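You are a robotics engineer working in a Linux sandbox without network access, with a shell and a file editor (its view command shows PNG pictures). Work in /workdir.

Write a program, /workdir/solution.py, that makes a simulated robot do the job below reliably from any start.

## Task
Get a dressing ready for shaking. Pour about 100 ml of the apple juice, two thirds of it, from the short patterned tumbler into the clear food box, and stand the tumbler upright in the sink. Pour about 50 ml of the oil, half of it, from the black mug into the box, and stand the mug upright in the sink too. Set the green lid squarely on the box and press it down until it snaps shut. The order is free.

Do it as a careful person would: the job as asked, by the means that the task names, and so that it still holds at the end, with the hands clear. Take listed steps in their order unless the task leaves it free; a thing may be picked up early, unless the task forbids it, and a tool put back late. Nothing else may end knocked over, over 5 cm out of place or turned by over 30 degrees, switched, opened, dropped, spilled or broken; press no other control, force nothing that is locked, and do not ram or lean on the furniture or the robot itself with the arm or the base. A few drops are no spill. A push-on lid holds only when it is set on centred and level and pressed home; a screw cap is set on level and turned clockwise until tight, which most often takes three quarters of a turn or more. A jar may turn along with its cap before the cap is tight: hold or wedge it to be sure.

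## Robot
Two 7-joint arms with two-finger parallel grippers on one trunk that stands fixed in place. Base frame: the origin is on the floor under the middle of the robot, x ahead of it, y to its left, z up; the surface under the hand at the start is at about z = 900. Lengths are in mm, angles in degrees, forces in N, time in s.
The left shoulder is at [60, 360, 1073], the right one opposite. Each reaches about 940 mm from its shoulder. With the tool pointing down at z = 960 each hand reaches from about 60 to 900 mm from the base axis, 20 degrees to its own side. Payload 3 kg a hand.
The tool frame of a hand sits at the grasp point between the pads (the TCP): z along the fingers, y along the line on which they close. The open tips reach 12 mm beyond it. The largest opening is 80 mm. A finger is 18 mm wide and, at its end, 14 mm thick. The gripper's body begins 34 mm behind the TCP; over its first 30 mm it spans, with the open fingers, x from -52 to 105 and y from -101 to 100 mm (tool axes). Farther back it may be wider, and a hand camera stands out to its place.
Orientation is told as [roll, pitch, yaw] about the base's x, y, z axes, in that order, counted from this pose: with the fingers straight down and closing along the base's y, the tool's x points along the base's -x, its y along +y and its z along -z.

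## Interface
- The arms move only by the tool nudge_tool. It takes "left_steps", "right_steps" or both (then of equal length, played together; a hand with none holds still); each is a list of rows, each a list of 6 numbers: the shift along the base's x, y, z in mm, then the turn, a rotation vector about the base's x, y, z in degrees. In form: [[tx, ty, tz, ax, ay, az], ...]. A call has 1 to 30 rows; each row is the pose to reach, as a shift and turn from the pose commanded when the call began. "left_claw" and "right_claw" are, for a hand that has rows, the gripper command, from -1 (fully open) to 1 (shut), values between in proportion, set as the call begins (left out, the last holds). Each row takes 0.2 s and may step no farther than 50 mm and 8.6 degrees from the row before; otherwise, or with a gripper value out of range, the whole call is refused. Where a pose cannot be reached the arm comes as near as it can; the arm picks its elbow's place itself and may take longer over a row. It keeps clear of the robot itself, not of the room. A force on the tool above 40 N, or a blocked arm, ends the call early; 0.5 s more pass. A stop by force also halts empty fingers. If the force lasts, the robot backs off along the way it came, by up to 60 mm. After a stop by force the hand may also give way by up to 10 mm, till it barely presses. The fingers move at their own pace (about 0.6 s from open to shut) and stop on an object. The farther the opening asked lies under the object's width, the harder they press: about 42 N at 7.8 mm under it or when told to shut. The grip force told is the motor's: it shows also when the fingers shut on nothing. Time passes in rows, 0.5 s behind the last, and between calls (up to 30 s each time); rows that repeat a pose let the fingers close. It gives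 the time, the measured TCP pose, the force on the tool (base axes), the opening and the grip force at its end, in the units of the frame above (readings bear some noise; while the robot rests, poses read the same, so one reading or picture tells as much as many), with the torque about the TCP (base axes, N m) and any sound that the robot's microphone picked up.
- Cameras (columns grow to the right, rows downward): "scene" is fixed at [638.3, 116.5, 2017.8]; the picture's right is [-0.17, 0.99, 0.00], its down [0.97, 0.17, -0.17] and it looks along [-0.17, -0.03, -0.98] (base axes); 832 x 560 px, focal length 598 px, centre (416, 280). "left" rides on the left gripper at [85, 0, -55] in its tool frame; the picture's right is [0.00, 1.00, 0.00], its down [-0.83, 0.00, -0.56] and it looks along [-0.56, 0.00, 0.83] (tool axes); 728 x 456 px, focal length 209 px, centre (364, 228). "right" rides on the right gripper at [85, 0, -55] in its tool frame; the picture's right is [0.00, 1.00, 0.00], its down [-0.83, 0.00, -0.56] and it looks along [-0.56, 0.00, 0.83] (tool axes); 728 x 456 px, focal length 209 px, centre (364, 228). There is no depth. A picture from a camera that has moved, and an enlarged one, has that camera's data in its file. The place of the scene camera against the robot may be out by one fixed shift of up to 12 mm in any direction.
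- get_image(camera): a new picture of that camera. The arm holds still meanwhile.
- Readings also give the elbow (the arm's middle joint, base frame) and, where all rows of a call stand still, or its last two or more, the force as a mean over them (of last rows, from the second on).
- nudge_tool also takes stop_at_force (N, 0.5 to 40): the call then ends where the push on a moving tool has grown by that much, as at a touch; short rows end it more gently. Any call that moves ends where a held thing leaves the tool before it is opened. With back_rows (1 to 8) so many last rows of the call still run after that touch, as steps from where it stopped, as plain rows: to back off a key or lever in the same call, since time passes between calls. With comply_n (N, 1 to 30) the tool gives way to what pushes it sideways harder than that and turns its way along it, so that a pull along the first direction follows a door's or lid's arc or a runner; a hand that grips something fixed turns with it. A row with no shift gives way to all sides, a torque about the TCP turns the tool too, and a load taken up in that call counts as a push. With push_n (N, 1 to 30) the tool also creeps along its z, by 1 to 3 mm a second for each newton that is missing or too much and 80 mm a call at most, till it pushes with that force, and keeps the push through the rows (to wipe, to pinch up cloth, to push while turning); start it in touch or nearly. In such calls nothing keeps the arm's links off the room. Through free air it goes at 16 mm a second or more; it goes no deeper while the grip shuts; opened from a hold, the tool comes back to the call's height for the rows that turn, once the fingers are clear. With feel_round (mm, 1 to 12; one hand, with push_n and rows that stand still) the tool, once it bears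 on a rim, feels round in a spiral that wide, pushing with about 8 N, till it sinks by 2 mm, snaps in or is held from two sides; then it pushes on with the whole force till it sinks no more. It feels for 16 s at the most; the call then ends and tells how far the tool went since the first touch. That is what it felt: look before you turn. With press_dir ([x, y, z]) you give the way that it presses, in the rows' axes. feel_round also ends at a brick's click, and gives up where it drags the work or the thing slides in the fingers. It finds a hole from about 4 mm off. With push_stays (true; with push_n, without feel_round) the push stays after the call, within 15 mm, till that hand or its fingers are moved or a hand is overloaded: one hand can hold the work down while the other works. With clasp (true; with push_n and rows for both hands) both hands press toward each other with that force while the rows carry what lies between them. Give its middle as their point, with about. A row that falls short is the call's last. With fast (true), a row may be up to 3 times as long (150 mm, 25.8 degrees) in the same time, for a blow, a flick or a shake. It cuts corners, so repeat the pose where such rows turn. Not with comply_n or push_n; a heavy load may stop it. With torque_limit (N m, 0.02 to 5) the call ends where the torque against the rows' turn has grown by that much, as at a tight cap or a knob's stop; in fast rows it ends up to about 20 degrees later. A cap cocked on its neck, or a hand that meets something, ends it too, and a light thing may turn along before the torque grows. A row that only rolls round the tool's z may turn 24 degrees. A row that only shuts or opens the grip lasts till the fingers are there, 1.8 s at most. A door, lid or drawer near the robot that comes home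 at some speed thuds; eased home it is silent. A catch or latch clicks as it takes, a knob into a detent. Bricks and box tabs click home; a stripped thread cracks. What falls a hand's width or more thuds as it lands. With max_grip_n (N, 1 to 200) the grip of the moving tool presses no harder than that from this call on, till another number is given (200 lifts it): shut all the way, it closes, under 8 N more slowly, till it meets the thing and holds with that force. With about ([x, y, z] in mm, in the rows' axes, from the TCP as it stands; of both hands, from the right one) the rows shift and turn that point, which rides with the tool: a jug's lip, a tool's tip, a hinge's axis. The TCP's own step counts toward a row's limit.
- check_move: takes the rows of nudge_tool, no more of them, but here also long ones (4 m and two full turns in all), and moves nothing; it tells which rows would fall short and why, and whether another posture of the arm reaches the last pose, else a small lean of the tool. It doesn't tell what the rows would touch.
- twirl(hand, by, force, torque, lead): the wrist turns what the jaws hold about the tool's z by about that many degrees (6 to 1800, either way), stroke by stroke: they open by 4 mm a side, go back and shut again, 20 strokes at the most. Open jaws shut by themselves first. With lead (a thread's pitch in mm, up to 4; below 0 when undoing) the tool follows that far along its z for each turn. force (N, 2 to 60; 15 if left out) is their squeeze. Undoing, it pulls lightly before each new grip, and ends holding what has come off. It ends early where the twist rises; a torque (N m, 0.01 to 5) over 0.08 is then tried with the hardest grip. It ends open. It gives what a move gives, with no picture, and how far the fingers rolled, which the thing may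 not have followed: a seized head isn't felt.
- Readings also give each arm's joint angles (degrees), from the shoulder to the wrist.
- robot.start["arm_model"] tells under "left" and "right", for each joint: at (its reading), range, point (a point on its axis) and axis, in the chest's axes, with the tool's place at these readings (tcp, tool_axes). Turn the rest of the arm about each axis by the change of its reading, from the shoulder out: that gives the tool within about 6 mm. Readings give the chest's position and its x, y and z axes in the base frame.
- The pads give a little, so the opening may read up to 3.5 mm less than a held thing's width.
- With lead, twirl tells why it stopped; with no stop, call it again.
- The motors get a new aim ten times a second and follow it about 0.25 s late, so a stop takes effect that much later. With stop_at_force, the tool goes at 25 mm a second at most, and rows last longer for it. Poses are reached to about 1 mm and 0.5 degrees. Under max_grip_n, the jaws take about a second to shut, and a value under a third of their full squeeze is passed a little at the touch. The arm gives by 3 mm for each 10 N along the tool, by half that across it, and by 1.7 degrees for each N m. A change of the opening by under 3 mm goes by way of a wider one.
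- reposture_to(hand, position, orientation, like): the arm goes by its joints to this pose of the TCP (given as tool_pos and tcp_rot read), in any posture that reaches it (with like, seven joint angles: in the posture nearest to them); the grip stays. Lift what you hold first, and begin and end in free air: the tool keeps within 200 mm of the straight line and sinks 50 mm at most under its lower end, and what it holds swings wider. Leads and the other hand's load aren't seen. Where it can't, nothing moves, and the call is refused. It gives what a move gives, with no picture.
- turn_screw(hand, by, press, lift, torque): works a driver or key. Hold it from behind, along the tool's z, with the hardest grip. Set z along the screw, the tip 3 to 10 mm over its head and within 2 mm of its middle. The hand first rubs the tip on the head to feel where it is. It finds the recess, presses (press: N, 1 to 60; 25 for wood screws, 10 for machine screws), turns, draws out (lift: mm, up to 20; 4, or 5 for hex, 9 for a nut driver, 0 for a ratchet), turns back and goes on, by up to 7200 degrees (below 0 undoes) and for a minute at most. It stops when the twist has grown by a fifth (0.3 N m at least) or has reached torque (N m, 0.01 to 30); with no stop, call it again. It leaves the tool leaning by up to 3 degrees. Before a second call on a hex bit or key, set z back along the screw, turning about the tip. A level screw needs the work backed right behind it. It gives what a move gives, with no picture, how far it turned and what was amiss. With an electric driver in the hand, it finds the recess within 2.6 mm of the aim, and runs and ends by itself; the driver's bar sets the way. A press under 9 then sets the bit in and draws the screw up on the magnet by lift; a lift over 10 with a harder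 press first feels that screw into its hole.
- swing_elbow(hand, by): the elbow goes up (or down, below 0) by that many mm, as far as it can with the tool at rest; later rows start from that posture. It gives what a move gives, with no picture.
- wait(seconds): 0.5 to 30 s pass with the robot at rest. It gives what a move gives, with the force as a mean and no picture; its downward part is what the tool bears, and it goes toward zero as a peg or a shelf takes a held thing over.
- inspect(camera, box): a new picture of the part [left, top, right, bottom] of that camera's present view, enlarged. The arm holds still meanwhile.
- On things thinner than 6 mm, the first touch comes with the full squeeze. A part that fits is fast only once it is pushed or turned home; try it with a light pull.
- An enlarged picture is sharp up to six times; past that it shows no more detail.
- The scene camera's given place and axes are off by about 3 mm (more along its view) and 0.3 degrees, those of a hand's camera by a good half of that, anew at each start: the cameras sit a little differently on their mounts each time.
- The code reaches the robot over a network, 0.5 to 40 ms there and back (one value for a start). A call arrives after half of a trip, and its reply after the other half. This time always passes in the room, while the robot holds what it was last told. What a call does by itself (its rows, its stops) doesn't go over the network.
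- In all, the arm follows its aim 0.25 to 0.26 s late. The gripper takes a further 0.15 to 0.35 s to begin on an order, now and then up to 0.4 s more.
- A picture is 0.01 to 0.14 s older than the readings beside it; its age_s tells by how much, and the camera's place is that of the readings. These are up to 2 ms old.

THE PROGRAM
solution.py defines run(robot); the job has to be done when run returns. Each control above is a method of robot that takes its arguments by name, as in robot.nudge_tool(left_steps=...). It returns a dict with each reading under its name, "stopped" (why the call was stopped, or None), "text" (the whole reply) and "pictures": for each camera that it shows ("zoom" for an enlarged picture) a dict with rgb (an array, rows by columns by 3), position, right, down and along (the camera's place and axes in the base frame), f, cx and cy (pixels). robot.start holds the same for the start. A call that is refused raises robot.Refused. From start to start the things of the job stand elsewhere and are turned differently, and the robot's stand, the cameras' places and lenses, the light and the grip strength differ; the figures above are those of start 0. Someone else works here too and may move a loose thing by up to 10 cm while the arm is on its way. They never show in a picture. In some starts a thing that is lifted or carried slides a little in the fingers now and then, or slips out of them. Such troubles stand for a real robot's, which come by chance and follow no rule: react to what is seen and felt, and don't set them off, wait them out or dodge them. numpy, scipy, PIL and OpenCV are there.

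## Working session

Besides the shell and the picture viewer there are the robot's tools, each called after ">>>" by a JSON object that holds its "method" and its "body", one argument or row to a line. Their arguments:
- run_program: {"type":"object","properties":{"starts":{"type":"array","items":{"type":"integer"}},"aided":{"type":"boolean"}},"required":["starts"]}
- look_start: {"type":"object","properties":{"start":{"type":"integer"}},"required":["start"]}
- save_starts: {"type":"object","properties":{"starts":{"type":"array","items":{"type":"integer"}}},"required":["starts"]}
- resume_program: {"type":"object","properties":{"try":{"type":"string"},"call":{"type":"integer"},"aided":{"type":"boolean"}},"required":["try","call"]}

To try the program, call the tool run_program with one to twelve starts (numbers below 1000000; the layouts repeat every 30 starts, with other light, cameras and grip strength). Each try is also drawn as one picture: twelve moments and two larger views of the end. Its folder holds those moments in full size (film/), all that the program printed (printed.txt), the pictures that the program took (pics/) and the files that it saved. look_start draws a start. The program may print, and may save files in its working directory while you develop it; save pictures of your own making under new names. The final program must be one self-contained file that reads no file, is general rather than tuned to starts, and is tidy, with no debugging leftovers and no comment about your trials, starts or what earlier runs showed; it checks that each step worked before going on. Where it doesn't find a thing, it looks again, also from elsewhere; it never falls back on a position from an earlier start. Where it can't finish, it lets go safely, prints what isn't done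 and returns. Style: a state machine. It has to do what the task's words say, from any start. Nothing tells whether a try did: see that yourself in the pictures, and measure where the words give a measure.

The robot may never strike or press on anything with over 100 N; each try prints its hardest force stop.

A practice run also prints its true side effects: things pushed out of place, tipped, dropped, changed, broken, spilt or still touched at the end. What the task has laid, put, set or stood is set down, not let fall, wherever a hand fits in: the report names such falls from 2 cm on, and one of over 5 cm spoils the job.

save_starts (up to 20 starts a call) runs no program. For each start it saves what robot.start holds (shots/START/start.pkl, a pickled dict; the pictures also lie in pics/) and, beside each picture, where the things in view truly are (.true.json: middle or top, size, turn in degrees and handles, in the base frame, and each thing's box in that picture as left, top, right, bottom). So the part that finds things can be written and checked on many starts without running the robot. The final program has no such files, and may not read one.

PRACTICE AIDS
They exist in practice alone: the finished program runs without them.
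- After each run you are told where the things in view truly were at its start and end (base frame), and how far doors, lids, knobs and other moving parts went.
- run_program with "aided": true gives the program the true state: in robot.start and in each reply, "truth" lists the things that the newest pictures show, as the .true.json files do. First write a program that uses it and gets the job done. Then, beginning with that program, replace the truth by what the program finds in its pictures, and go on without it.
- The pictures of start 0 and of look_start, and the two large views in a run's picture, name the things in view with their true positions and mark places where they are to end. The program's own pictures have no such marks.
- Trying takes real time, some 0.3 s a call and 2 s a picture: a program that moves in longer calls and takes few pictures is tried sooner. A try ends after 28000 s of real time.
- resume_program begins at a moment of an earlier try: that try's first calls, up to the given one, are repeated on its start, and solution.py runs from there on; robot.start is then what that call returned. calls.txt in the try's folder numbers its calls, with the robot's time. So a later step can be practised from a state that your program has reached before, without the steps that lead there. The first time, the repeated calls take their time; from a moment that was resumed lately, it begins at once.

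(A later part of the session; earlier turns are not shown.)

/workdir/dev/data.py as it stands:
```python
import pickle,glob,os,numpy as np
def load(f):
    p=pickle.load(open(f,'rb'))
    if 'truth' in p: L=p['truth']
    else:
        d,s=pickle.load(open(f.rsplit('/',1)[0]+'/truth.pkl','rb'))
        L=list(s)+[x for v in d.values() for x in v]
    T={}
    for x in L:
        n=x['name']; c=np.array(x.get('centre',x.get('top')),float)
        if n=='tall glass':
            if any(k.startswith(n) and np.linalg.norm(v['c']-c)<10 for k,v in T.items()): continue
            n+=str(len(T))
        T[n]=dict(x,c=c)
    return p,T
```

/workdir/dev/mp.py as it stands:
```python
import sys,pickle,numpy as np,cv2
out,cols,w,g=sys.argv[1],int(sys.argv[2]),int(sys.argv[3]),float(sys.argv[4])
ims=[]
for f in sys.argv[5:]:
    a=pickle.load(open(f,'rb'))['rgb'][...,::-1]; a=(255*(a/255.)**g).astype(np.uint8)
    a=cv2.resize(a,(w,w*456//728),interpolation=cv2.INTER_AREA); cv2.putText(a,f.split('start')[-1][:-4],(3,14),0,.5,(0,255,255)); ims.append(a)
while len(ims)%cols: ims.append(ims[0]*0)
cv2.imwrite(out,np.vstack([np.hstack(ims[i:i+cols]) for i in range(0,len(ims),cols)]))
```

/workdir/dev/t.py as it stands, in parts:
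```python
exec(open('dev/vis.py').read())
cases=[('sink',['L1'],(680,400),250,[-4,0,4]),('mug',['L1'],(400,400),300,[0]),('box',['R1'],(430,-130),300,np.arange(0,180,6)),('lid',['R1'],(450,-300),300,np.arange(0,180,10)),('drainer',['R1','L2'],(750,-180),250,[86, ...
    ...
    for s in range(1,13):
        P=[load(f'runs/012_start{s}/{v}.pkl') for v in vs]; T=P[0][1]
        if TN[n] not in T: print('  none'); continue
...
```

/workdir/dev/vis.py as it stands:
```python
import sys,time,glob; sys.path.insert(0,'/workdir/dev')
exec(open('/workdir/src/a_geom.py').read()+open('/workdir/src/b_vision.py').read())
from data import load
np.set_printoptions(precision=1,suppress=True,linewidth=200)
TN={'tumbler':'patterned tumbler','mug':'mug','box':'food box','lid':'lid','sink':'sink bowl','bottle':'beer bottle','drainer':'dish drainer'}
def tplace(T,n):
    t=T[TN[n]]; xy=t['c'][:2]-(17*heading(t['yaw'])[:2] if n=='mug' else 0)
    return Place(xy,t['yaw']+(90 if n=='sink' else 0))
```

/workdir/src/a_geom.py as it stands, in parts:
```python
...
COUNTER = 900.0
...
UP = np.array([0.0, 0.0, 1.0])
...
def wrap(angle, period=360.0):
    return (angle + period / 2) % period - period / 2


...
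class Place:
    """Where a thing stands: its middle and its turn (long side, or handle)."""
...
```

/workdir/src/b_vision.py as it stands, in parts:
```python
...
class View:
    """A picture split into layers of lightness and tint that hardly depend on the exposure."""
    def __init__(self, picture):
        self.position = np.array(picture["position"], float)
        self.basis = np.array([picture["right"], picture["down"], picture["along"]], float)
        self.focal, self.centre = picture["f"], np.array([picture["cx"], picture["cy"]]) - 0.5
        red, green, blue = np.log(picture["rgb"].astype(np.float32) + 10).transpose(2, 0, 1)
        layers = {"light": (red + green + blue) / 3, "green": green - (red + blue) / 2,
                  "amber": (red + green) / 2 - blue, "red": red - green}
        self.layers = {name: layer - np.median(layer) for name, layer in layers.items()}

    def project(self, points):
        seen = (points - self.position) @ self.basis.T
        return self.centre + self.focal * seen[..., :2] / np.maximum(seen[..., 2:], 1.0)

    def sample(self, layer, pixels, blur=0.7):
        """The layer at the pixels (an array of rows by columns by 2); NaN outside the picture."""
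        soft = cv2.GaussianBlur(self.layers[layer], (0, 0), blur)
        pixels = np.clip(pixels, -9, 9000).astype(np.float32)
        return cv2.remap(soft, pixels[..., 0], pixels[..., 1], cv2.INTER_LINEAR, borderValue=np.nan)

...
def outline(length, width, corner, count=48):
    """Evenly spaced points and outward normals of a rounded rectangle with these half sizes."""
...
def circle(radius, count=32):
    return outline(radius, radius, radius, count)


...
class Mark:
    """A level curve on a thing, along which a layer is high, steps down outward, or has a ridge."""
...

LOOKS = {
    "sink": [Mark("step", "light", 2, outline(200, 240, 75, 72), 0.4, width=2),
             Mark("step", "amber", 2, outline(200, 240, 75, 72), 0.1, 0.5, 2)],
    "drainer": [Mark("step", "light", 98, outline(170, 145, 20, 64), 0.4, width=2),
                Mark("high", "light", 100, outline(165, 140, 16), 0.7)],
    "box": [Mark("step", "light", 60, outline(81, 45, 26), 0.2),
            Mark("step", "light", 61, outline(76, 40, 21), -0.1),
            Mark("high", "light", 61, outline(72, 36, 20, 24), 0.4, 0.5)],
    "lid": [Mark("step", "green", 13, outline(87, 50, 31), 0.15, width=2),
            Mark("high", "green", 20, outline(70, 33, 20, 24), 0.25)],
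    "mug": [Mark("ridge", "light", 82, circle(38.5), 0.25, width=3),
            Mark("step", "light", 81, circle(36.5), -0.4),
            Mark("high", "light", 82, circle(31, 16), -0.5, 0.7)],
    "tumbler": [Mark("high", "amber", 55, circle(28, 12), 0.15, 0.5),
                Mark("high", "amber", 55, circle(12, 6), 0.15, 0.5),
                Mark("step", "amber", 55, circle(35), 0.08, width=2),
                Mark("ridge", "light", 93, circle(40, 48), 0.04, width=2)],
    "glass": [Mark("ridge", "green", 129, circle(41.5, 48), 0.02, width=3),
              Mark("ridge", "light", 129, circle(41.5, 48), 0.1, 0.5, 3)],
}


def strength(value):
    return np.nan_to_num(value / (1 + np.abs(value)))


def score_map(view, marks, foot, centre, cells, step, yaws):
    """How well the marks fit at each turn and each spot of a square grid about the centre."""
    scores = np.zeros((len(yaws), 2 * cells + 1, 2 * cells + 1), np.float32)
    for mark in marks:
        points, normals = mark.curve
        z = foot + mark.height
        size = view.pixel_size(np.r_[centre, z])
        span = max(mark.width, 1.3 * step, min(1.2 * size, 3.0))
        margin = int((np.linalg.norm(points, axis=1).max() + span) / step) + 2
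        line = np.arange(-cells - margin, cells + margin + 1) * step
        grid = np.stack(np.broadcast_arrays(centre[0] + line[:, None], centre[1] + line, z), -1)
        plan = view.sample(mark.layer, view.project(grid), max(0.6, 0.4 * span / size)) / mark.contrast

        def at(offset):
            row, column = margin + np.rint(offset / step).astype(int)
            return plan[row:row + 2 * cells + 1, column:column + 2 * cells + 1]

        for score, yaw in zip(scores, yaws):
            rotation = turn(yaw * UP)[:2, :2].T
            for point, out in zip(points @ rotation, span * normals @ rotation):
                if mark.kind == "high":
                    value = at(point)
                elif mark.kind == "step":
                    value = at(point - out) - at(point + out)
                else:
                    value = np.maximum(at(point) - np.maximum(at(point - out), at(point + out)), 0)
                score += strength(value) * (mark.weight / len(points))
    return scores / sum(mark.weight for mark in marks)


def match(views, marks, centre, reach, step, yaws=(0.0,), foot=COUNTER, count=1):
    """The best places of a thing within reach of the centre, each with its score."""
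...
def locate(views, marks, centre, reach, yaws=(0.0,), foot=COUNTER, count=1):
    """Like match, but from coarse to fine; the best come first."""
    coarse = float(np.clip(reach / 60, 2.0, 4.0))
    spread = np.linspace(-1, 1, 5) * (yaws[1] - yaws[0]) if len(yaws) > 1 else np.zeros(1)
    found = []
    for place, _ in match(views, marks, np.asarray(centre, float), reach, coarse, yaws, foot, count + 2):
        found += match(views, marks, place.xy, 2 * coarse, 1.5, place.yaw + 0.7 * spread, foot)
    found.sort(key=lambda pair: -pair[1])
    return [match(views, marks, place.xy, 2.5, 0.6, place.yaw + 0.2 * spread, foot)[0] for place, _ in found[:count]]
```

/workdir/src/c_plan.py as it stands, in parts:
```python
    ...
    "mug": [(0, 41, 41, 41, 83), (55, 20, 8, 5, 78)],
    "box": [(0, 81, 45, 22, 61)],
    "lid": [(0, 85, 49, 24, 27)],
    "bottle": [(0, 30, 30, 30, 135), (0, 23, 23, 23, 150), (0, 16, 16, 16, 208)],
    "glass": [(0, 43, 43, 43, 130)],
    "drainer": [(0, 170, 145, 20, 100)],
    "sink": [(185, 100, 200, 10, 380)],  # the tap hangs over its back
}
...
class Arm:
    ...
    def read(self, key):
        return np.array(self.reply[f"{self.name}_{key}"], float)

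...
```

View /workdir/dev/m.png

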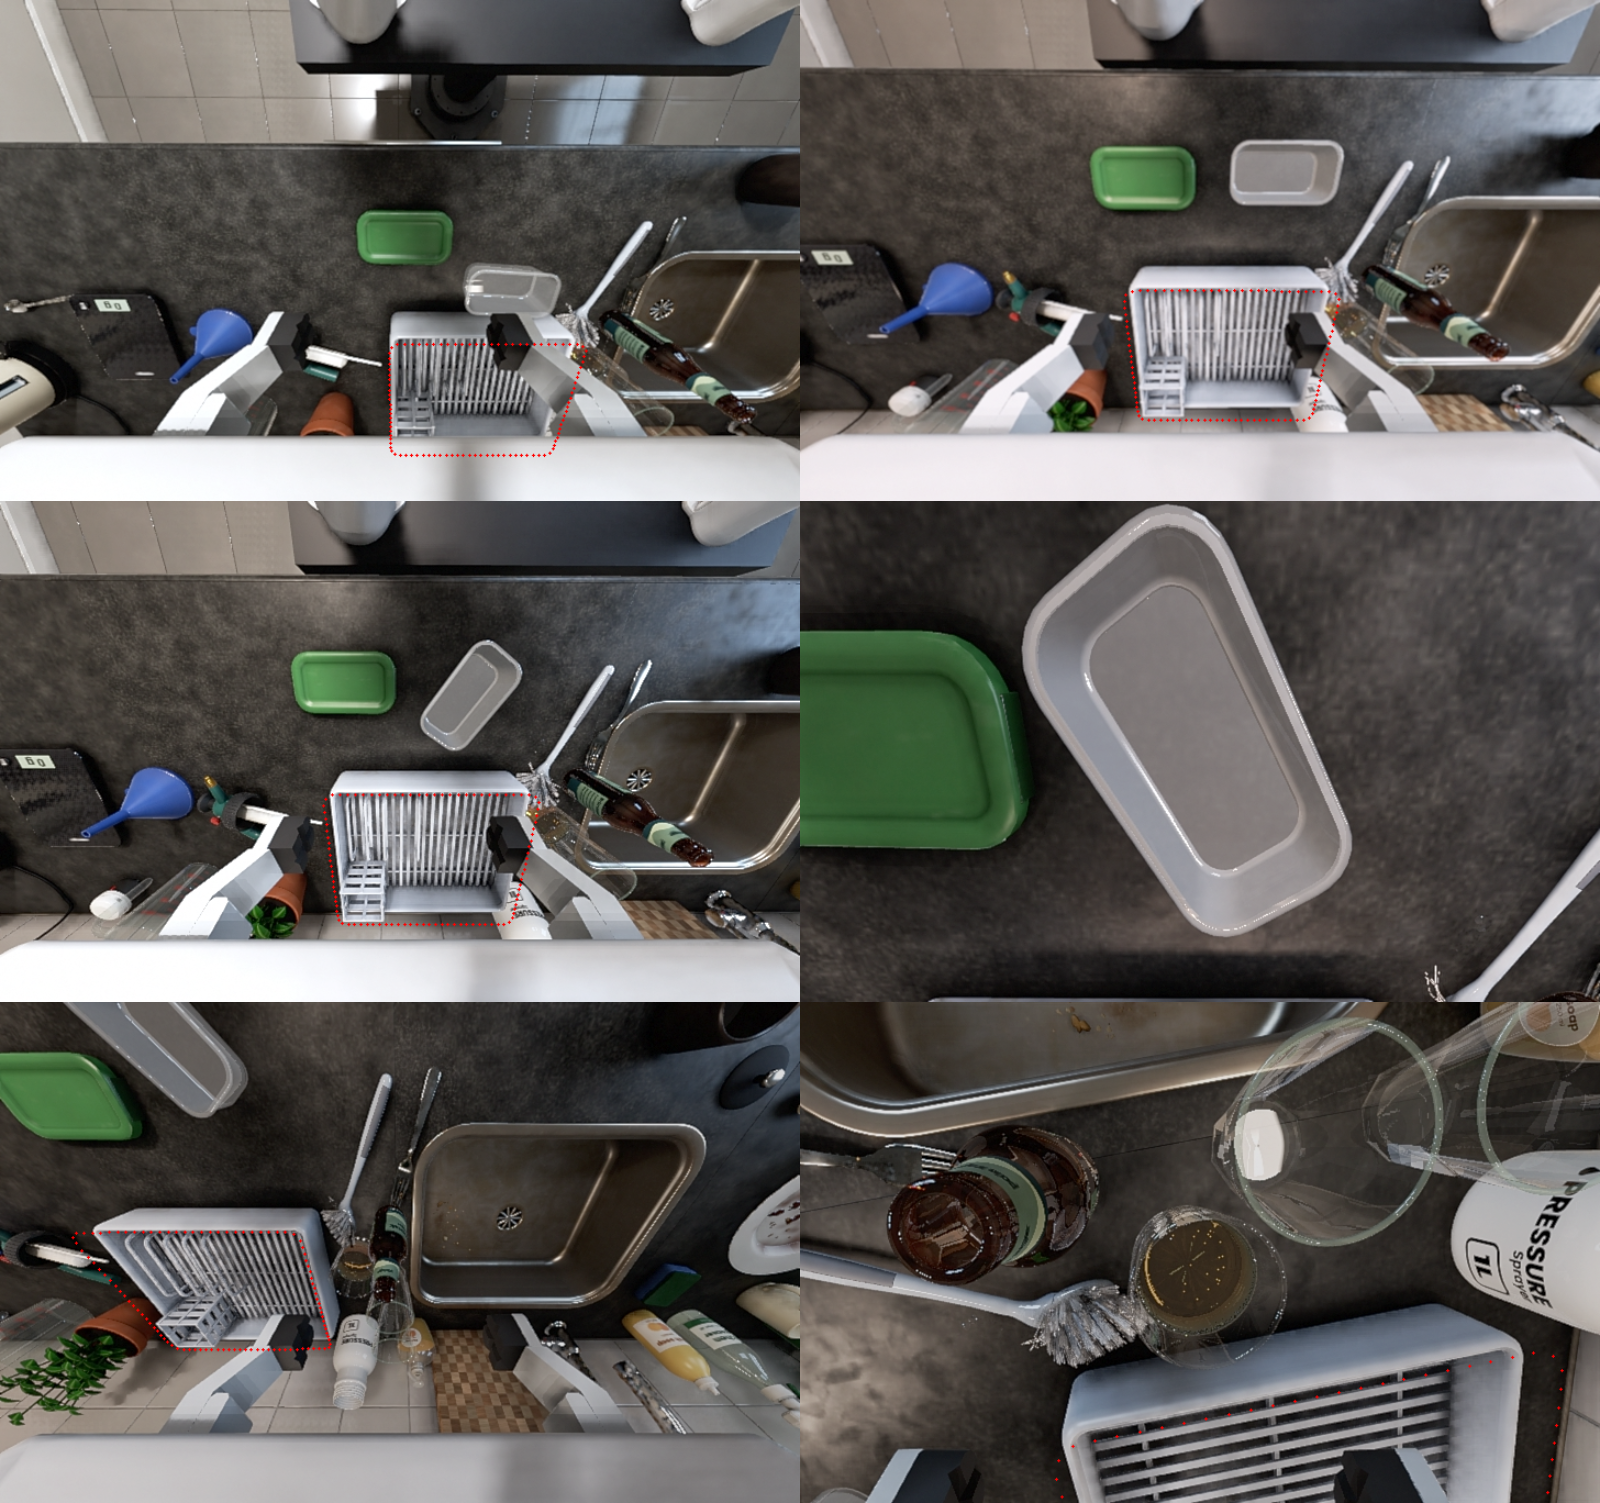

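```bash
cd /workdir; cat > dev/t2.py <<'EOF'
exec(open('dev/vis.py').read())
D=[]
for s in range(1,13):
    P=[load(f'runs/012_start{s}/{v}.pkl') for v in ('L2','tumA','tumB','L2z')]; D.append(([View(p) for p,_ in P],P[0][1]))
for z in range(60,85,4):
    sc=[match(V,[Mark('step','light',z,outline(170,145,20,64),.4,width=2)],tplace(T,'drainer').xy,4,1,[90])[0] for V,T in D[:6]]
    print(z,np.mean([x[1] for x in sc]).round(3),np.mean([x[0].xy-tplace(T,'drainer').xy for x,(V,T) in zip(sc,D)],0))
# unrolled side view of the bottle, on a vertical plane through its axis
ims=[]
for s in (3,5,8):
  for v in ('L2z','tumA'):
    p,T=load(f'runs/012_start{s}/{v}.pkl'); V=View(p); c=T['beer bottle']['c']; d=c-V.position; side=np.cross(UP,d); side/=np.linalg.norm(side)
    a,z=np.meshgrid(np.arange(-50,50,.4),np.arange(1130,860,-.4)); X=np.r_[c[:2],0]+a[...,None]*side+z[...,None]*UP; m=V.project(X).astype(np.float32)
    im=cv2.remap(p['rgb'][...,::-1],m[...,0],m[...,1],1); im=(255*(im/255.)**.7).astype(np.uint8)
    for zz in range(900,1121,20): cv2.putText(im,str(zz),(0,int((1130-zz)/.4)),0,.35,(0,0,255))
    ims.append(im)
    if v=='tumA':
        for zz in (1100,1080,1060,1030,1010,960):
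            u=V.project(np.r_[c[:2],zz]+0.)[None,None]; print(s,zz,{k:round(float(V.sample(k,u,3)[0,0]),2) for k in V.layers})
cv2.imwrite('dev/m.png',np.hstack(ims))
EOF
python3 dev/t2.py
```

```text
60 0.093 [-4.  -1.8]
64 0.093 [ 1.2 -3. ]
68 0.14 [ 2.2 -3. ]
72 0.214 [ 3.2 -1.5]
76 0.242 [0.2 0.7]
80 0.193 [-3.3  2.5]
84 0.131 [-3.   3.7]
3 1100 {'light': -0.69, 'green': -0.08, 'amber': 0.9, 'red': 0.71}
3 1080 {'light': -1.52, 'green': -0.23, 'amber': 0.19, 'red': 0.43}
3 1060 {'light': -0.43, 'green': 0.27, 'amber': -0.03, 'red': -0.37}
3 1030 {'light': -1.12, 'green': 0.04, 'amber': -0.2, 'red': -0.19}
3 1010 {'light': -1.37, 'green': -0.25, 'amber': 0.34, 'red': 0.57}
3 960 {'light': -1.67, 'green': -0.04, 'amber': 0.0, 'red': 0.06}
5 1100 {'light': -1.31, 'green': -0.27, 'amber': 0.46, 'red': 0.68}
5 1080 {'light': -1.29, 'green': -0.26, 'amber': 0.42, 'red': 0.64}
5 1060 {'light': 0.44, 'green': 0.2, 'amber': 0.07, 'red': -0.21}
5 1030 {'light': -1.65, 'green': -0.33, 'amber': 0.2, 'red': 0.59}
5 1010 {'light': -1.21, 'green': -0.21, 'amber': 0.4, 'red': 0.57}
5 960 {'light': -1.66, 'green': -0.16, 'amber': 0.18, 'red': 0.35}
8 1100 {'light': -1.01, 'green': -0.24, 'amber': 0.5, 'red': 0.65}
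8 1080 {'light': -1.54, 'green': -0.22, 'amber': 0.17, 'red': 0.4}
8 1060 {'light': -0.08, 'green': 0.23, 'amber': 0.05, 'red': -0.27}
8 1030 {'light': -1.2, 'green': -0.14, 'amber': 0.1, 'red': 0.25}
8 1010 {'light': -1.37, 'green': -0.26, 'amber': 0.29, 'red': 0.54}
8 960 {'light': -1.55, 'green': -0.13, 'amber': 0.1, 'red': 0.24}
```

View /workdir/dev/m.png

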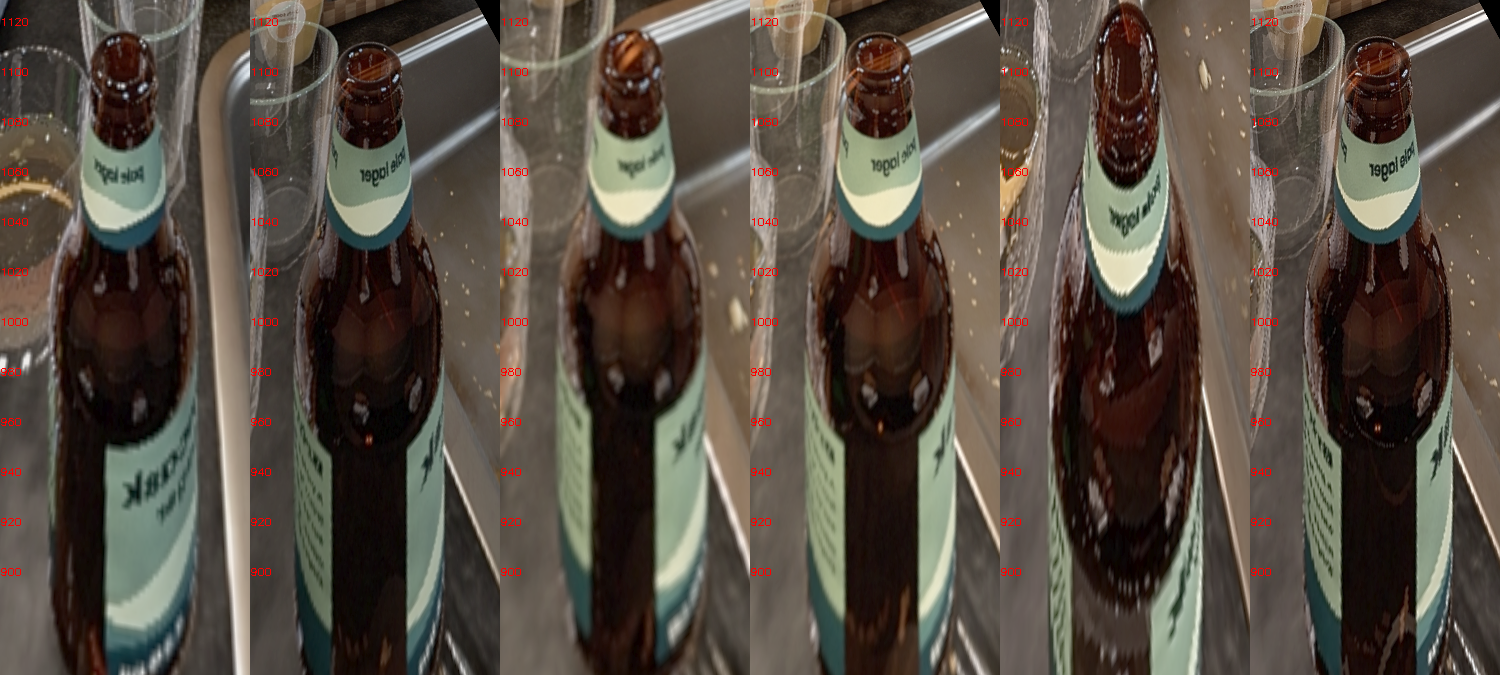

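```bash
cd /workdir; python3 - <<'EOF'
s=open('src/b_vision.py').read()
a=s.index('        red, green, blue = np.log'); b=s.index('    def project')
s=s[:a]+'''        logs = np.log(picture["rgb"].astype(np.float32) + 10)
        cast = np.median(logs - logs[..., 1:2], (0, 1))
        red, green, blue = (logs - np.clip(cast, -0.12, 0.12)).transpose(2, 0, 1)
        light = (red + green + blue) / 3
        self.layers = {"light": light - np.median(light), "green": green - np.maximum(red, blue),
                       "yellow": np.minimum(red, green) - blue, "red": red - green}

'''+s[b:]
a=s.index('LOOKS = {'); b=s.index('def strength')
s=s[:a]+'''LOOKS = {
    "sink": [Mark("step", "light", 2, outline(200, 240, 75, 72), 0.4, width=2),
             Mark("step", "yellow", 2, outline(200, 240, 75, 72), 0.07, 0.5, 2)],
    "drainer": [Mark("step", "light", 76, outline(170, 145, 20, 64), 0.4, width=2),
                Mark("high", "light", 76, outline(165, 140, 16), 0.7, 0.5),
                Mark("high", "light", 76, outline(185, 160, 30), -0.7, 0.5)],
    "box": [Mark("step", "light", 60, outline(81, 45, 26), 0.2),
            Mark("ridge", "light", 61, outline(78.5, 42.5, 23.5), 0.1, width=4),
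            Mark("high", "light", 61, outline(72, 36, 20, 24), 0.4, 0.4),
            Mark("high", "light", 61, outline(98, 62, 40, 24), -0.6, 0.4)],
    "lid": [Mark("step", "green", 13, outline(87, 50, 31), 0.15, width=2),
            Mark("high", "green", 20, outline(70, 33, 20, 24), 0.25)],
    "mug": [Mark("ridge", "light", 82, circle(38.5), 0.25, width=3),
            Mark("step", "light", 81, circle(36.5), -0.4),
            Mark("high", "light", 82, circle(31, 16), -0.5, 0.7)],
    "tumbler": [Mark("high", "yellow", 55, circle(28, 12), 0.15, 0.5),
                Mark("high", "yellow", 55, circle(12, 6), 0.15, 0.5),
                Mark("step", "yellow", 55, circle(35), 0.08, width=2),
                Mark("ridge", "light", 93, circle(40, 48), 0.04, width=2)],
    "glass": [Mark("ridge", "green", 129, circle(41.5, 48), 0.02, width=3),
              Mark("ridge", "light", 129, circle(41.5, 48), 0.1, 0.5, 3)],
    "bottle": [Mark("high", "red", 204, circle(8, 8), 0.3),
               Mark("step", "red", 203, circle(13, 16), 0.2),
               Mark("step", "red", 182, circle(14, 16), 0.2),
               Mark("step", "red", 147, circle(17.5, 16), -0.2),
               Mark("step", "light", 105, circle(29, 24), -0.3)],
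}
HANDLE = [Mark("edge", "light", 70, [np.c_[np.arange(47, 68, 2), np.full(11, side * 5.0)], np.tile([0, side], (11, 1))],
               0.4, width=1.5) for side in (-1, 1)]


'''+s[b:]
s=s.replace('''                elif mark.kind == "step":
                    value = at(point - out) - at(point + out)
''','''                elif mark.kind == "step":
                    value = at(point - out) - at(point + out)
                elif mark.kind == "edge":
                    value = np.abs(at(point - out) - at(point + out))
''').replace('count + 2','count + 5')
open('src/b_vision.py','w').write(s)
EOF
cat > dev/t.py <<'EOF'
exec(open('dev/vis.py').read())
A=[f'runs/012_start{s}' for s in range(1,13)]; B=sorted(glob.glob('runs/01[458]_start*')); W=sorted(glob.glob('runs/01[45]_start*'))
Y=np.arange(0,180,6)
cases=[('sink',A,['L1'],(680,400),250,[-4,0,4]),('mug',A,['L1'],(400,400),300,[0]),('box',A+B,['*R1'],(430,-130),300,Y),('lid',A+B,['*R1'],(450,-300),300,np.arange(0,180,10)),('drainer',A+B,['*R1','*L2'],(750,-180),250,[86,90,94]),('drainer',A,['L2','tumB'],None,100,[86,90,94]),
('tumbler',A+B,['*L2'],(650,100),300,[0]),('tumbler',A,['L2','L2z'],(650,100),300,[0]),('tumbler',A,['tumB'],None,120,[0]),('tumbler',B,['*tumbler_hover'],None,120,[0]),('tumbler',B,['*tumbler_near'],None,120,[0]),
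('bottle',A,['tumB'],None,200,[0]),('bottle',A,['tumB','L2'],None,200,[0]),('bottle',B,['*tumbler_hover','*L2'],None,200,[0]),('glass',A,['tumB'],None,200,[0]),('glass',B,['*tumbler_hover'],None,200,[0]),
('mug',A,['mugA'],None,120,[0]),('mug',B,['*mug_hover'],None,120,[0]),('mug',B,['*mug_near'],None,120,[0]),('box',A,['boxA'],None,120,Y),('box',B,['*watch'],None,120,Y),('box',W,['08*ready'],None,120,Y),('box',W,['17*ready'],None,120,Y),('box',W,['*lid_hover'],None,120,Y)]
for n,runs,vs,c,reach,yaws in cases:
    if len(sys.argv)>1 and n not in sys.argv[1:]: continue
    t0=time.time(); R=[]; bad=[]
    for run in runs:
        fs=[glob.glob(f'{run}/{v}.pkl') for v in vs]
        if not all(fs): continue
        P=[load(sorted(f)[-1]) for f in fs]; T={}
        for _,t in P: T.update(t)
        if n=='glass':
            g=[v for k,v in T.items() if k.startswith('tall glass')]; t=Place(min(g,key=lambda v:v['c'][0])['c'][:2])
        elif TN[n] not in T: continue
        else: t=tplace(T,n)
        V=[View(p) for p,_ in P]
        r=locate(V,LOOKS[n],t.xy+[20,-30] if c is None else c,reach,yaws,count=3)
        if n=='glass' and np.linalg.norm(r[0][0].xy-t.xy)>50: r=[r[1],r[0],r[2]]
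        e=r[0][0].xy-t.xy; row=[*e,wrap(r[0][0].yaw-t.yaw,180) if len(yaws)>1 else 0,r[0][1],r[2 if n=='glass' else 1][1]]
        if np.linalg.norm(e)>7: bad.append((run[5:],np.round(row,2).tolist()))
        else: R.append(row)
    R=np.array(R); print(n,vs,len(R),'mean',R[:,:3].mean(0),'sd',R[:,:3].std(0),'max',np.abs(R[:,:3]).max(0),'score %.2f..%.2f second<%.2f'%(R[:,3].min(),R[:,3].max(),R[:,4].max()),'t%.1f'%((time.time()-t0)/len(runs)))
    for b in bad: print('     BAD',b)
for runs,v in ((A,'mugA'),(A,'L1'),(A,'mugB'),(B,'*mug_hover')):
  if len(sys.argv)==1 or 'handle' in sys.argv:
    out=[]
    for run in runs:
        f=glob.glob(f'{run}/{v}.pkl')
        if not f: continue
        p,T=load(f[-1]); t=tplace(T,'mug'); V=View(p); m=locate([V],LOOKS['mug'],t.xy,20)[0][0]; ys=np.arange(0,360,3)
        sc=score_map(V,HANDLE,COUNTER,m.xy,0,.5,ys)[:,0,0]; k=sc.argmax(); out.append('%d(%.2f/%.2f)'%(wrap(ys[k]-t.yaw),sc[k],sc[np.abs(wrap(ys-ys[k]))>25].max()))
    print('handle',v,*out)
EOF
python3 dev/t.py
```

```text
sink ['L1'] 12 mean [-1.8  0.1  0.1] sd [1.5 1.3 0.3] max [4.4 2.1 1. ] score 0.31..0.43 second<0.25 t0.5
mug ['L1'] 12 mean [-0.5  0.2  0. ] sd [1.5 1.7 0. ] max [3.1 4.  0. ] score 0.51..0.70 second<0.37 t0.1
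box ['*R1'] 32 mean [-0.8 -1.9 -0.3] sd [1.4 1.4 0.5] max [4.  4.9 1.2] score 0.44..0.65 second<0.41 t0.6
lid ['*R1'] 28 mean [-1.1  0.4  0.2] sd [1.9 1.8 1.1] max [6.6 3.9 2. ] score 0.59..0.67 second<0.40 t0.2
     BAD ('014_start0', [6.9, 1.6, -1.0, 0.65, 0.4])
     BAD ('014_start3', [8.4, -3.4, 0.0, 0.65, 0.38])
     BAD ('018_start10', [7.0, -1.0, -1.0, 0.63, 0.37])
     BAD ('018_start15', [8.0, 0.4, 0.0, 0.63, 0.36])
drainer ['*R1', '*L2'] 19 mean [-3.1  0.1 -0.1] sd [1.4 1.5 0.4] max [6.  2.5 0.6] score 0.27..0.40 second<0.27 t0.8
     BAD ('012_start3', [-15.4, -1.6, 0.0, 0.25, 0.19])
     BAD ('012_start5', [-32.9, 1.5, -0.4, 0.25, 0.18])
     BAD ('012_start11', [-7.2, -2.5, 0.0, 0.33, 0.19])
     BAD ('012_start12', [-7.9, 0.0, 0.0, 0.3, 0.2])
     BAD ('014_start1', [-7.0, -1.1, 0.0, 0.34, 0.22])
     BAD ('018_start12', [-7.6, 0.0, 0.0, 0.31, 0.19])
drainer ['L2', 'tumB'] 12 mean [-1.1  0.3 -0.2] sd [1.6 1.7 0.4] max [5.2 3.4 0.8] score 0.21..0.30 second<0.20 t0.9
tumbler ['*L2'] 26 mean [-0.7 -0.   0. ] sd [1.4 1.3 0. ] max [3.5 3.2 0. ] score 0.38..0.52 second<0.39 t0.1
     BAD ('012_start2', [-19.9, 2.0, 0.0, 0.35, 0.31])
     BAD ('012_start5', [-18.3, 9.1, 0.0, 0.34, 0.3])
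     BAD ('014_start0', [-12.9, 4.3, 0.0, 0.37, 0.34])
     BAD ('014_start2', [-16.5, -1.0, 0.0, 0.37, 0.3])
     BAD ('018_start10', [-5.9, 4.4, 0.0, 0.38, 0.35])
     BAD ('018_start17', [222.4, 161.5, 0.0, 0.37, 0.35])
tumbler ['L2', 'L2z'] 11 mean [-0.7  0.3  0. ] sd [1.3 1.4 0. ] max [3.5 3.2 0. ] score 0.38..0.48 second<0.35 t0.2
     BAD ('012_start2', [-17.7, -2.5, 0.0, 0.36, 0.27])
tumbler ['tumB'] 12 mean [0.5 1.1 0. ] sd [1.7 0.7 0. ] max [3.4 2.6 0. ] score 0.47..0.58 second<0.27 t0.1
tumbler ['*tumbler_hover'] 20 mean [0.4 0.6 0. ] sd [1.6 1.3 0. ] max [4.  3.4 0. ] score 0.47..0.57 second<0.29 t0.1
tumbler ['*tumbler_near'] 20 mean [0.3 1.2 0. ] sd [1.7 1.2 0. ] max [4.6 4.  0. ] score 0.35..0.51 second<0.26 t0.1
bottle ['tumB'] 12 mean [-0.8  0.2  0. ] sd [1.8 1.2 0. ] max [3.6 3.3 0. ] score 0.32..0.40 second<0.16 t0.1
bottle ['tumB', 'L2'] 12 mean [-0.7  0.1  0. ] sd [1.6 1.3 0. ] max [3.3 3.  0. ] score 0.30..0.39 second<0.14 t0.2
bottle ['*tumbler_hover', '*L2'] 20 mean [-0.5  0.1  0. ] sd [1.8 1.3 0. ] max [3.  3.6 0. ] score 0.27..0.39 second<0.17 t0.1
glass ['tumB'] 12 mean [-1.7 -0.2  0. ] sd [2.  1.1 0. ] max [5.2 2.4 0. ] score 0.37..0.51 second<0.16 t0.1
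glass ['*tumbler_hover'] 20 mean [-1.8 -0.2  0. ] sd [1.9 1.3 0. ] max [5.2 3.3 0. ] score 0.31..0.60 second<0.20 t0.1
mug ['mugA'] 12 mean [-0.2  0.2  0. ] sd [1.7 1.2 0. ] max [3.1 2.6 0. ] score 0.50..0.65 second<0.22 t0.1
mug ['*mug_hover'] 18 mean [-0.2  0.3  0. ] sd [1.4 1.6 0. ] max [2.5 3.5 0. ] score 0.45..0.67 second<0.31 t0.1
mug ['*mug_near'] 18 mean [0.1 0.1 0. ] sd [1.4 1.3 0. ] max [2.6 2.3 0. ] score 0.31..0.54 second<0.31 t0.1
box ['boxA'] 12 mean [ 0.8 -0.2  0. ] sd [1.2 1.  0.2] max [2.9 2.  0.6] score 0.47..0.58 second<0.28 t0.5
box ['*watch'] 10 mean [-0.6 -3.  -0.5] sd [2.3 2.3 1.4] max [4.  6.6 2.9] score 0.19..0.38 second<0.31 t0.5
     BAD ('014_start1', [-0.6, -8.3, -0.6, 0.33, 0.24])
     BAD ('015_start4', [-89.1, -32.1, 1.6, 0.21, 0.18])
     BAD ('015_start5', [138.6, -142.5, 60.0, 0.23, 0.22])
     BAD ('015_start7', [-41.7, -157.5, -89.1, 0.19, 0.16])
     BAD ('018_start12', [-85.4, -154.5, 57.4, 0.19, 0.18])
     BAD ('018_start13', [-64.9, -152.5, 83.4, 0.18, 0.15])
     BAD ('018_start16', [132.0, -138.3, 74.1, 0.2, 0.19])
     BAD ('018_start17', [140.6, -129.1, -8.0, 0.23, 0.2])
     BAD ('018_start4', [-89.1, -30.9, 1.0, 0.21, 0.18])
     BAD ('018_start7', [-41.7, -157.5, -89.1, 0.19, 0.16])
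box ['08*ready'] 4 mean [-1.  -1.4 -0.6] sd [2.4 3.2 1.5] max [3.4 4.9 3. ] score 0.22..0.32 second<0.22 t0.4
     BAD ('014_start1', [-0.6, -7.1, -1.2, 0.39, 0.24])
     BAD ('015_start6', [-2.5, -10.3, 0.0, 0.37, 0.24])
     BAD ('015_start7', [28.6, 29.8, -81.3, 0.19, 0.18])
box ['17*ready'] 3 mean [0.3 0.3 0.5] sd [2.7 2.4 1.1] max [3.5 3.6 1.3] score 0.25..0.33 second<0.23 t0.4
     BAD ('014_start1', [0.0, -36.2, 0.6, 0.31, 0.24])
     BAD ('014_start2', [-4.6, -13.7, -0.5, 0.35, 0.22])
     BAD ('015_start6', [-2.0, -32.0, -0.6, 0.32, 0.25])
     BAD ('015_start7', [-42.0, 75.5, -89.4, 0.22, 0.19])
box ['*lid_hover'] 1 mean [-1.5  1.5 -0.8] sd [0. 0. 0.] max [1.5 1.5 0.8] score 0.21..0.21 second<0.19 t0.2
     BAD ('014_start0', [-88.8, -90.5, 71.6, 0.19, 0.15])
     BAD ('014_start1', [104.5, -142.0, 1.0, 0.25, 0.26])
     BAD ('014_start2', [62.1, -151.8, -1.4, 0.19, 0.2])
handle mugA 1(0.59/0.27) -7(0.56/0.32) -3(0.52/0.25) 1(0.53/0.32) -3(0.56/0.46) 0(0.50/0.37) 0(0.54/0.43) -3(0.44/0.28) -1(0.41/0.27) 3(0.45/0.39) 118(0.40/0.35) -1(0.61/0.28)
handle L1 1(0.57/0.20) -7(0.46/0.43) 0(0.50/0.30) 1(0.46/0.22) 0(0.64/0.45) 6(0.47/0.44) -3(0.45/0.31) 6(0.48/0.25) -1(0.32/0.24) 0(0.47/0.32) -5(0.44/0.34) 2(0.43/0.24)
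handle mugB 1(0.54/0.32) -1(0.60/0.33) -9(0.50/0.24) 4(0.52/0.40) 75(0.52/0.50) -171(0.37/0.35) 0(0.53/0.35) -3(0.43/0.35) -7(0.38/0.32) 0(0.63/0.41) 7(0.44/0.41) 2(0.49/0.38)
handle *mug_hover -9(0.51/0.21) 1(0.43/0.26) -7(0.43/0.26) 3(0.52/0.31) -9(0.57/0.51) 0(0.44/0.35) 0(0.46/0.38) -6(0.50/0.34) 1(0.42/0.35) 2(0.51/0.33) -125(0.43/0.40) -7(0.45/0.36) -9(0.53/0.36) -5(0.41/0.39) 1(0.52/0.23) 0(0.49/0.38) 6(0.48/0.28) 2(0.43/0.23)
```

```bash
cd /workdir; python3 - <<'EOF'
s=open('src/c_plan.py').read()
s=s.replace('"bottle": [(0, 30, 30, 30, 135), (0, 23, 23, 23, 150), (0, 16, 16, 16, 208)],','"bottle": [(0, 30, 30, 30, 115), (0, 25, 25, 25, 134), (0, 19, 19, 19, 160), (0, 15, 15, 15, 208)],')
s=s.replace('"drainer": [(0, 170, 145, 20, 100)],','"drainer": [(0, 170, 145, 20, 78)],')
s=s.replace('"sink": [(185, 100, 200, 10, 380)],  # the tap hangs over its back','"sink": [(185, 100, 200, 10, 380), (350, 120, 1200, 10, 400)],  # its tap, and the things along the wall')
s=s.replace('"box": [(0, 81, 45, 22, 61)]','"box": [(0, 81, 45, 26, 61)]').replace('(0, 85, 49, 24, 27)','(0, 88, 50, 30, 27)')
open('src/c_plan.py','w').write(s)
EOF
cat dev/plan_test.py; python3 dev/mp.py dev/m.png 4 480 0.6 runs/014_start{0,1,2,3}/{09,18}*.pkl runs/015_start{4,5,6,7}/{09,18}*.pkl
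```

```text
import pickle,json,sys,time,types
src=''.join(open(f'/workdir/src/{f}.py').read() for f in ('a_geom','c_plan','dbg'))
exec(src)
def places(s):
    t={}
    for c in ['scene','left','right']:
        for th in json.load(open(f'/workdir/shots/{s}/pics/000_{c}.true.json'))['things']: t[th['name']]=th
    if 'patterned tumbler' not in t or 'mug' not in t or 'food box' not in t: return None
    tu=np.array(t['patterned tumbler']['centre'][:2]); P={}
    P['tumbler']=Place(tu); P['bottle']=Place(tu+[-76,65]); P['glass 1']=Place(tu+[58,66]); P['glass 2']=Place(tu+[158,69]); P['drainer']=Place(tu+[46,-236],90); P['sink']=Place(tu+[-31,349]); P['lid']=Place(tu+[-262,-380],90)
    m=t['mug']; P['mug']=Place(np.array(m['centre'][:2])-17*heading(m['yaw'])[:2],m['yaw']); b=t['food box']; P['box']=Place(np.array(b['centre'][:2]),b['yaw'])
    return P
def sim(arm,room,keys):
    c,e,j=rate_paths(arm,room,[[arm.pose,*keys]],steps=16); arm.reply=dict(arm.reply); arm.reply['left_joint angles']=np.degrees(j[0]); arm.pose=np.array(keys[-1])
if __name__=='__main__':
  for s in map(int,sys.argv[1:]):
    P=places(s)
    if P is None: print('skip',s); continue
    rob=types.SimpleNamespace(start=pickle.load(open(f'/workdir/shots/{s}/start.pkl','rb')))
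    arm=Arm(rob,'left'); room=Room(); room.places=P; print('=====',s,P['box'],P['mug']); t0=time.time()
    try:
      for cup in (TUMBLER,MUG):
        h=plan_pinch(arm,room,cup); g=h.standing(arm,P[cup.name].xy,COUNTER)
        sim(arm,room,[at_height(arm.pose,1180),at_height(g,1180),g,at_height(g,1120)])
        p,route=plan_pour(arm,room,h); sim(arm,room,[*route,*p.poses(arm,(25,50,70))]); print('   q',np.degrees(arm.joints)); sim(arm,room,p.poses(arm,(25,50,70))[::-1])
        spot,route=plan_set_down(arm,room,h); sim(arm,room,[*route,at_height(route[-1],1100)]); P[cup.name]=spot; print('   q',np.degrees(arm.joints))
    except Trouble as e: print('TROUBLE',e)
    print('time',time.time()-t0)Traceback (most recent call last):
  File "/workdir/dev/mp.py", line 5, in <module>
    a=pickle.load(open(f,'rb'))['rgb'][...,::-1]; a=(255*(a/255.)**g).astype(np.uint8)
                  ~~~~^^^^^^^^
FileNotFoundError: [Errno 2] No such file or directory: 'runs/015_start4/09*.pkl'
```

View /workdir/dev/m.png

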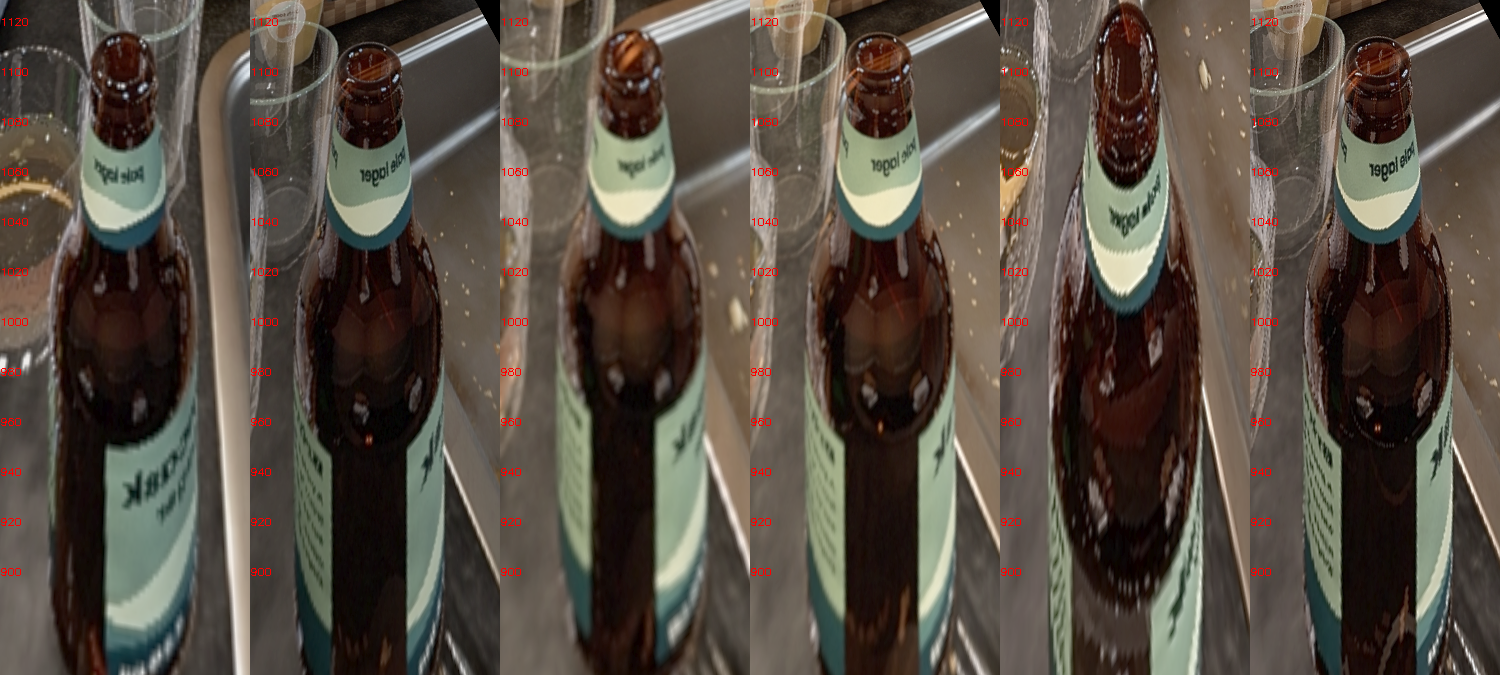

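```bash
cd /workdir; python3 dev/plan_test.py 0 1 2 3 4 5 6 7 8 9 10 11 | grep -E "pinch|TROUB|skip"; python3 dev/mp.py dev/m.png 4 480 0.6 runs/018_start{8,9,10,11,12,13}/{09,17}*ready.pkl  runs/014_start{0,1,2,3}/18*.pkl && echo ok
```

```text
pinch tumbler 165 [ 716.3   68.6  970.  -104.3    5.1   17. ] -1.5 -1.5 -2.25
pinch mug -284.0 [405.1 444.6 953.  -14.    0.    0. ] -0.85 -0.85 -1.28
pinch tumbler 310 [675.8  30.7 970.   40.    5.    0. ] -0.41 -0.41 -0.62
pinch mug 89.0 [ 335.7  540.7  953.  -181.     0.     0. ] -1.32 -1.25 -2.29
pinch tumbler 165 [ 716.3  118.6  970.  -104.3    5.1   17. ] -1.5 -1.5 -2.25
pinch mug 14.0 [423.4 358.1 953.  104.    0.    0. ] -0.68 -0.68 -1.03
pinch tumbler 165 [ 716.3   18.6  970.  -104.3    5.1   17. ] -1.78 -1.78 -2.67
pinch mug -40.0 [427.8 415.1 953.   50.    0.    0. ] -0.51 -0.51 -0.76
pinch tumbler 310 [675.8  80.7 970.   40.    5.    0. ] -0.41 -0.41 -0.62
pinch mug 63.0 [ 371.4  438.9  953.  -207.     0.     0. ] -1.28 -1.28 -1.92
pinch tumbler 165 [ 716.3  118.6  970.  -104.3    5.1   17. ] -1.5 -1.5 -2.25
pinch mug -260.0 [472.1 502.9 953.   10.    0.    0. ] -0.0 -0.0 -0.0
pinch tumbler 165 [ 716.3   18.6  970.  -104.3    5.1   17. ] -1.79 -1.79 -2.68
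pinch mug 10.0 [419.4 307.6 953.  100.    0.    0. ] -0.61 -0.61 -0.98
pinch tumbler 315 [ 728.2   82.8  970.  -135.7   -5.1   17. ] -0.61 -0.61 -0.92
pinch mug 8.0 [453.9 544.1 953.  -82.    0.    0. ] -0.0 -0.0 -0.0
pinch tumbler 310 [675.8  30.7 970.   40.    5.    0. ] -0.41 -0.41 -0.92
pinch mug -19.0 [373.6 433.8 953.   71.    0.    0. ] -1.06 -1.06 -1.59
pinch tumbler 315 [ 678.2  -17.2  970.  -135.7   -5.1   17. ] -0.67 -0.67 -1.0
pinch mug -21.0 [ 382.6  367.2  953.  -111.     0.     0. ] -1.73 -1.63 -2.64
pinch tumbler 315 [ 678.2  -17.2  970.  -135.7   -5.1   17. ] -0.67 -0.67 -1.0
pinch mug 1.0 [405.1 388.8 953.  -89.    0.    0. ] -1.05 -1.05 -1.57
pinch tumbler 315 [ 728.2   82.8  970.  -135.7   -5.1   17. ] -0.61 -0.61 -0.92
pinch mug 84.0 [ 331.5  496.7  953.  -186.     0.     0. ] -1.8 -1.8 -2.69
ok
```

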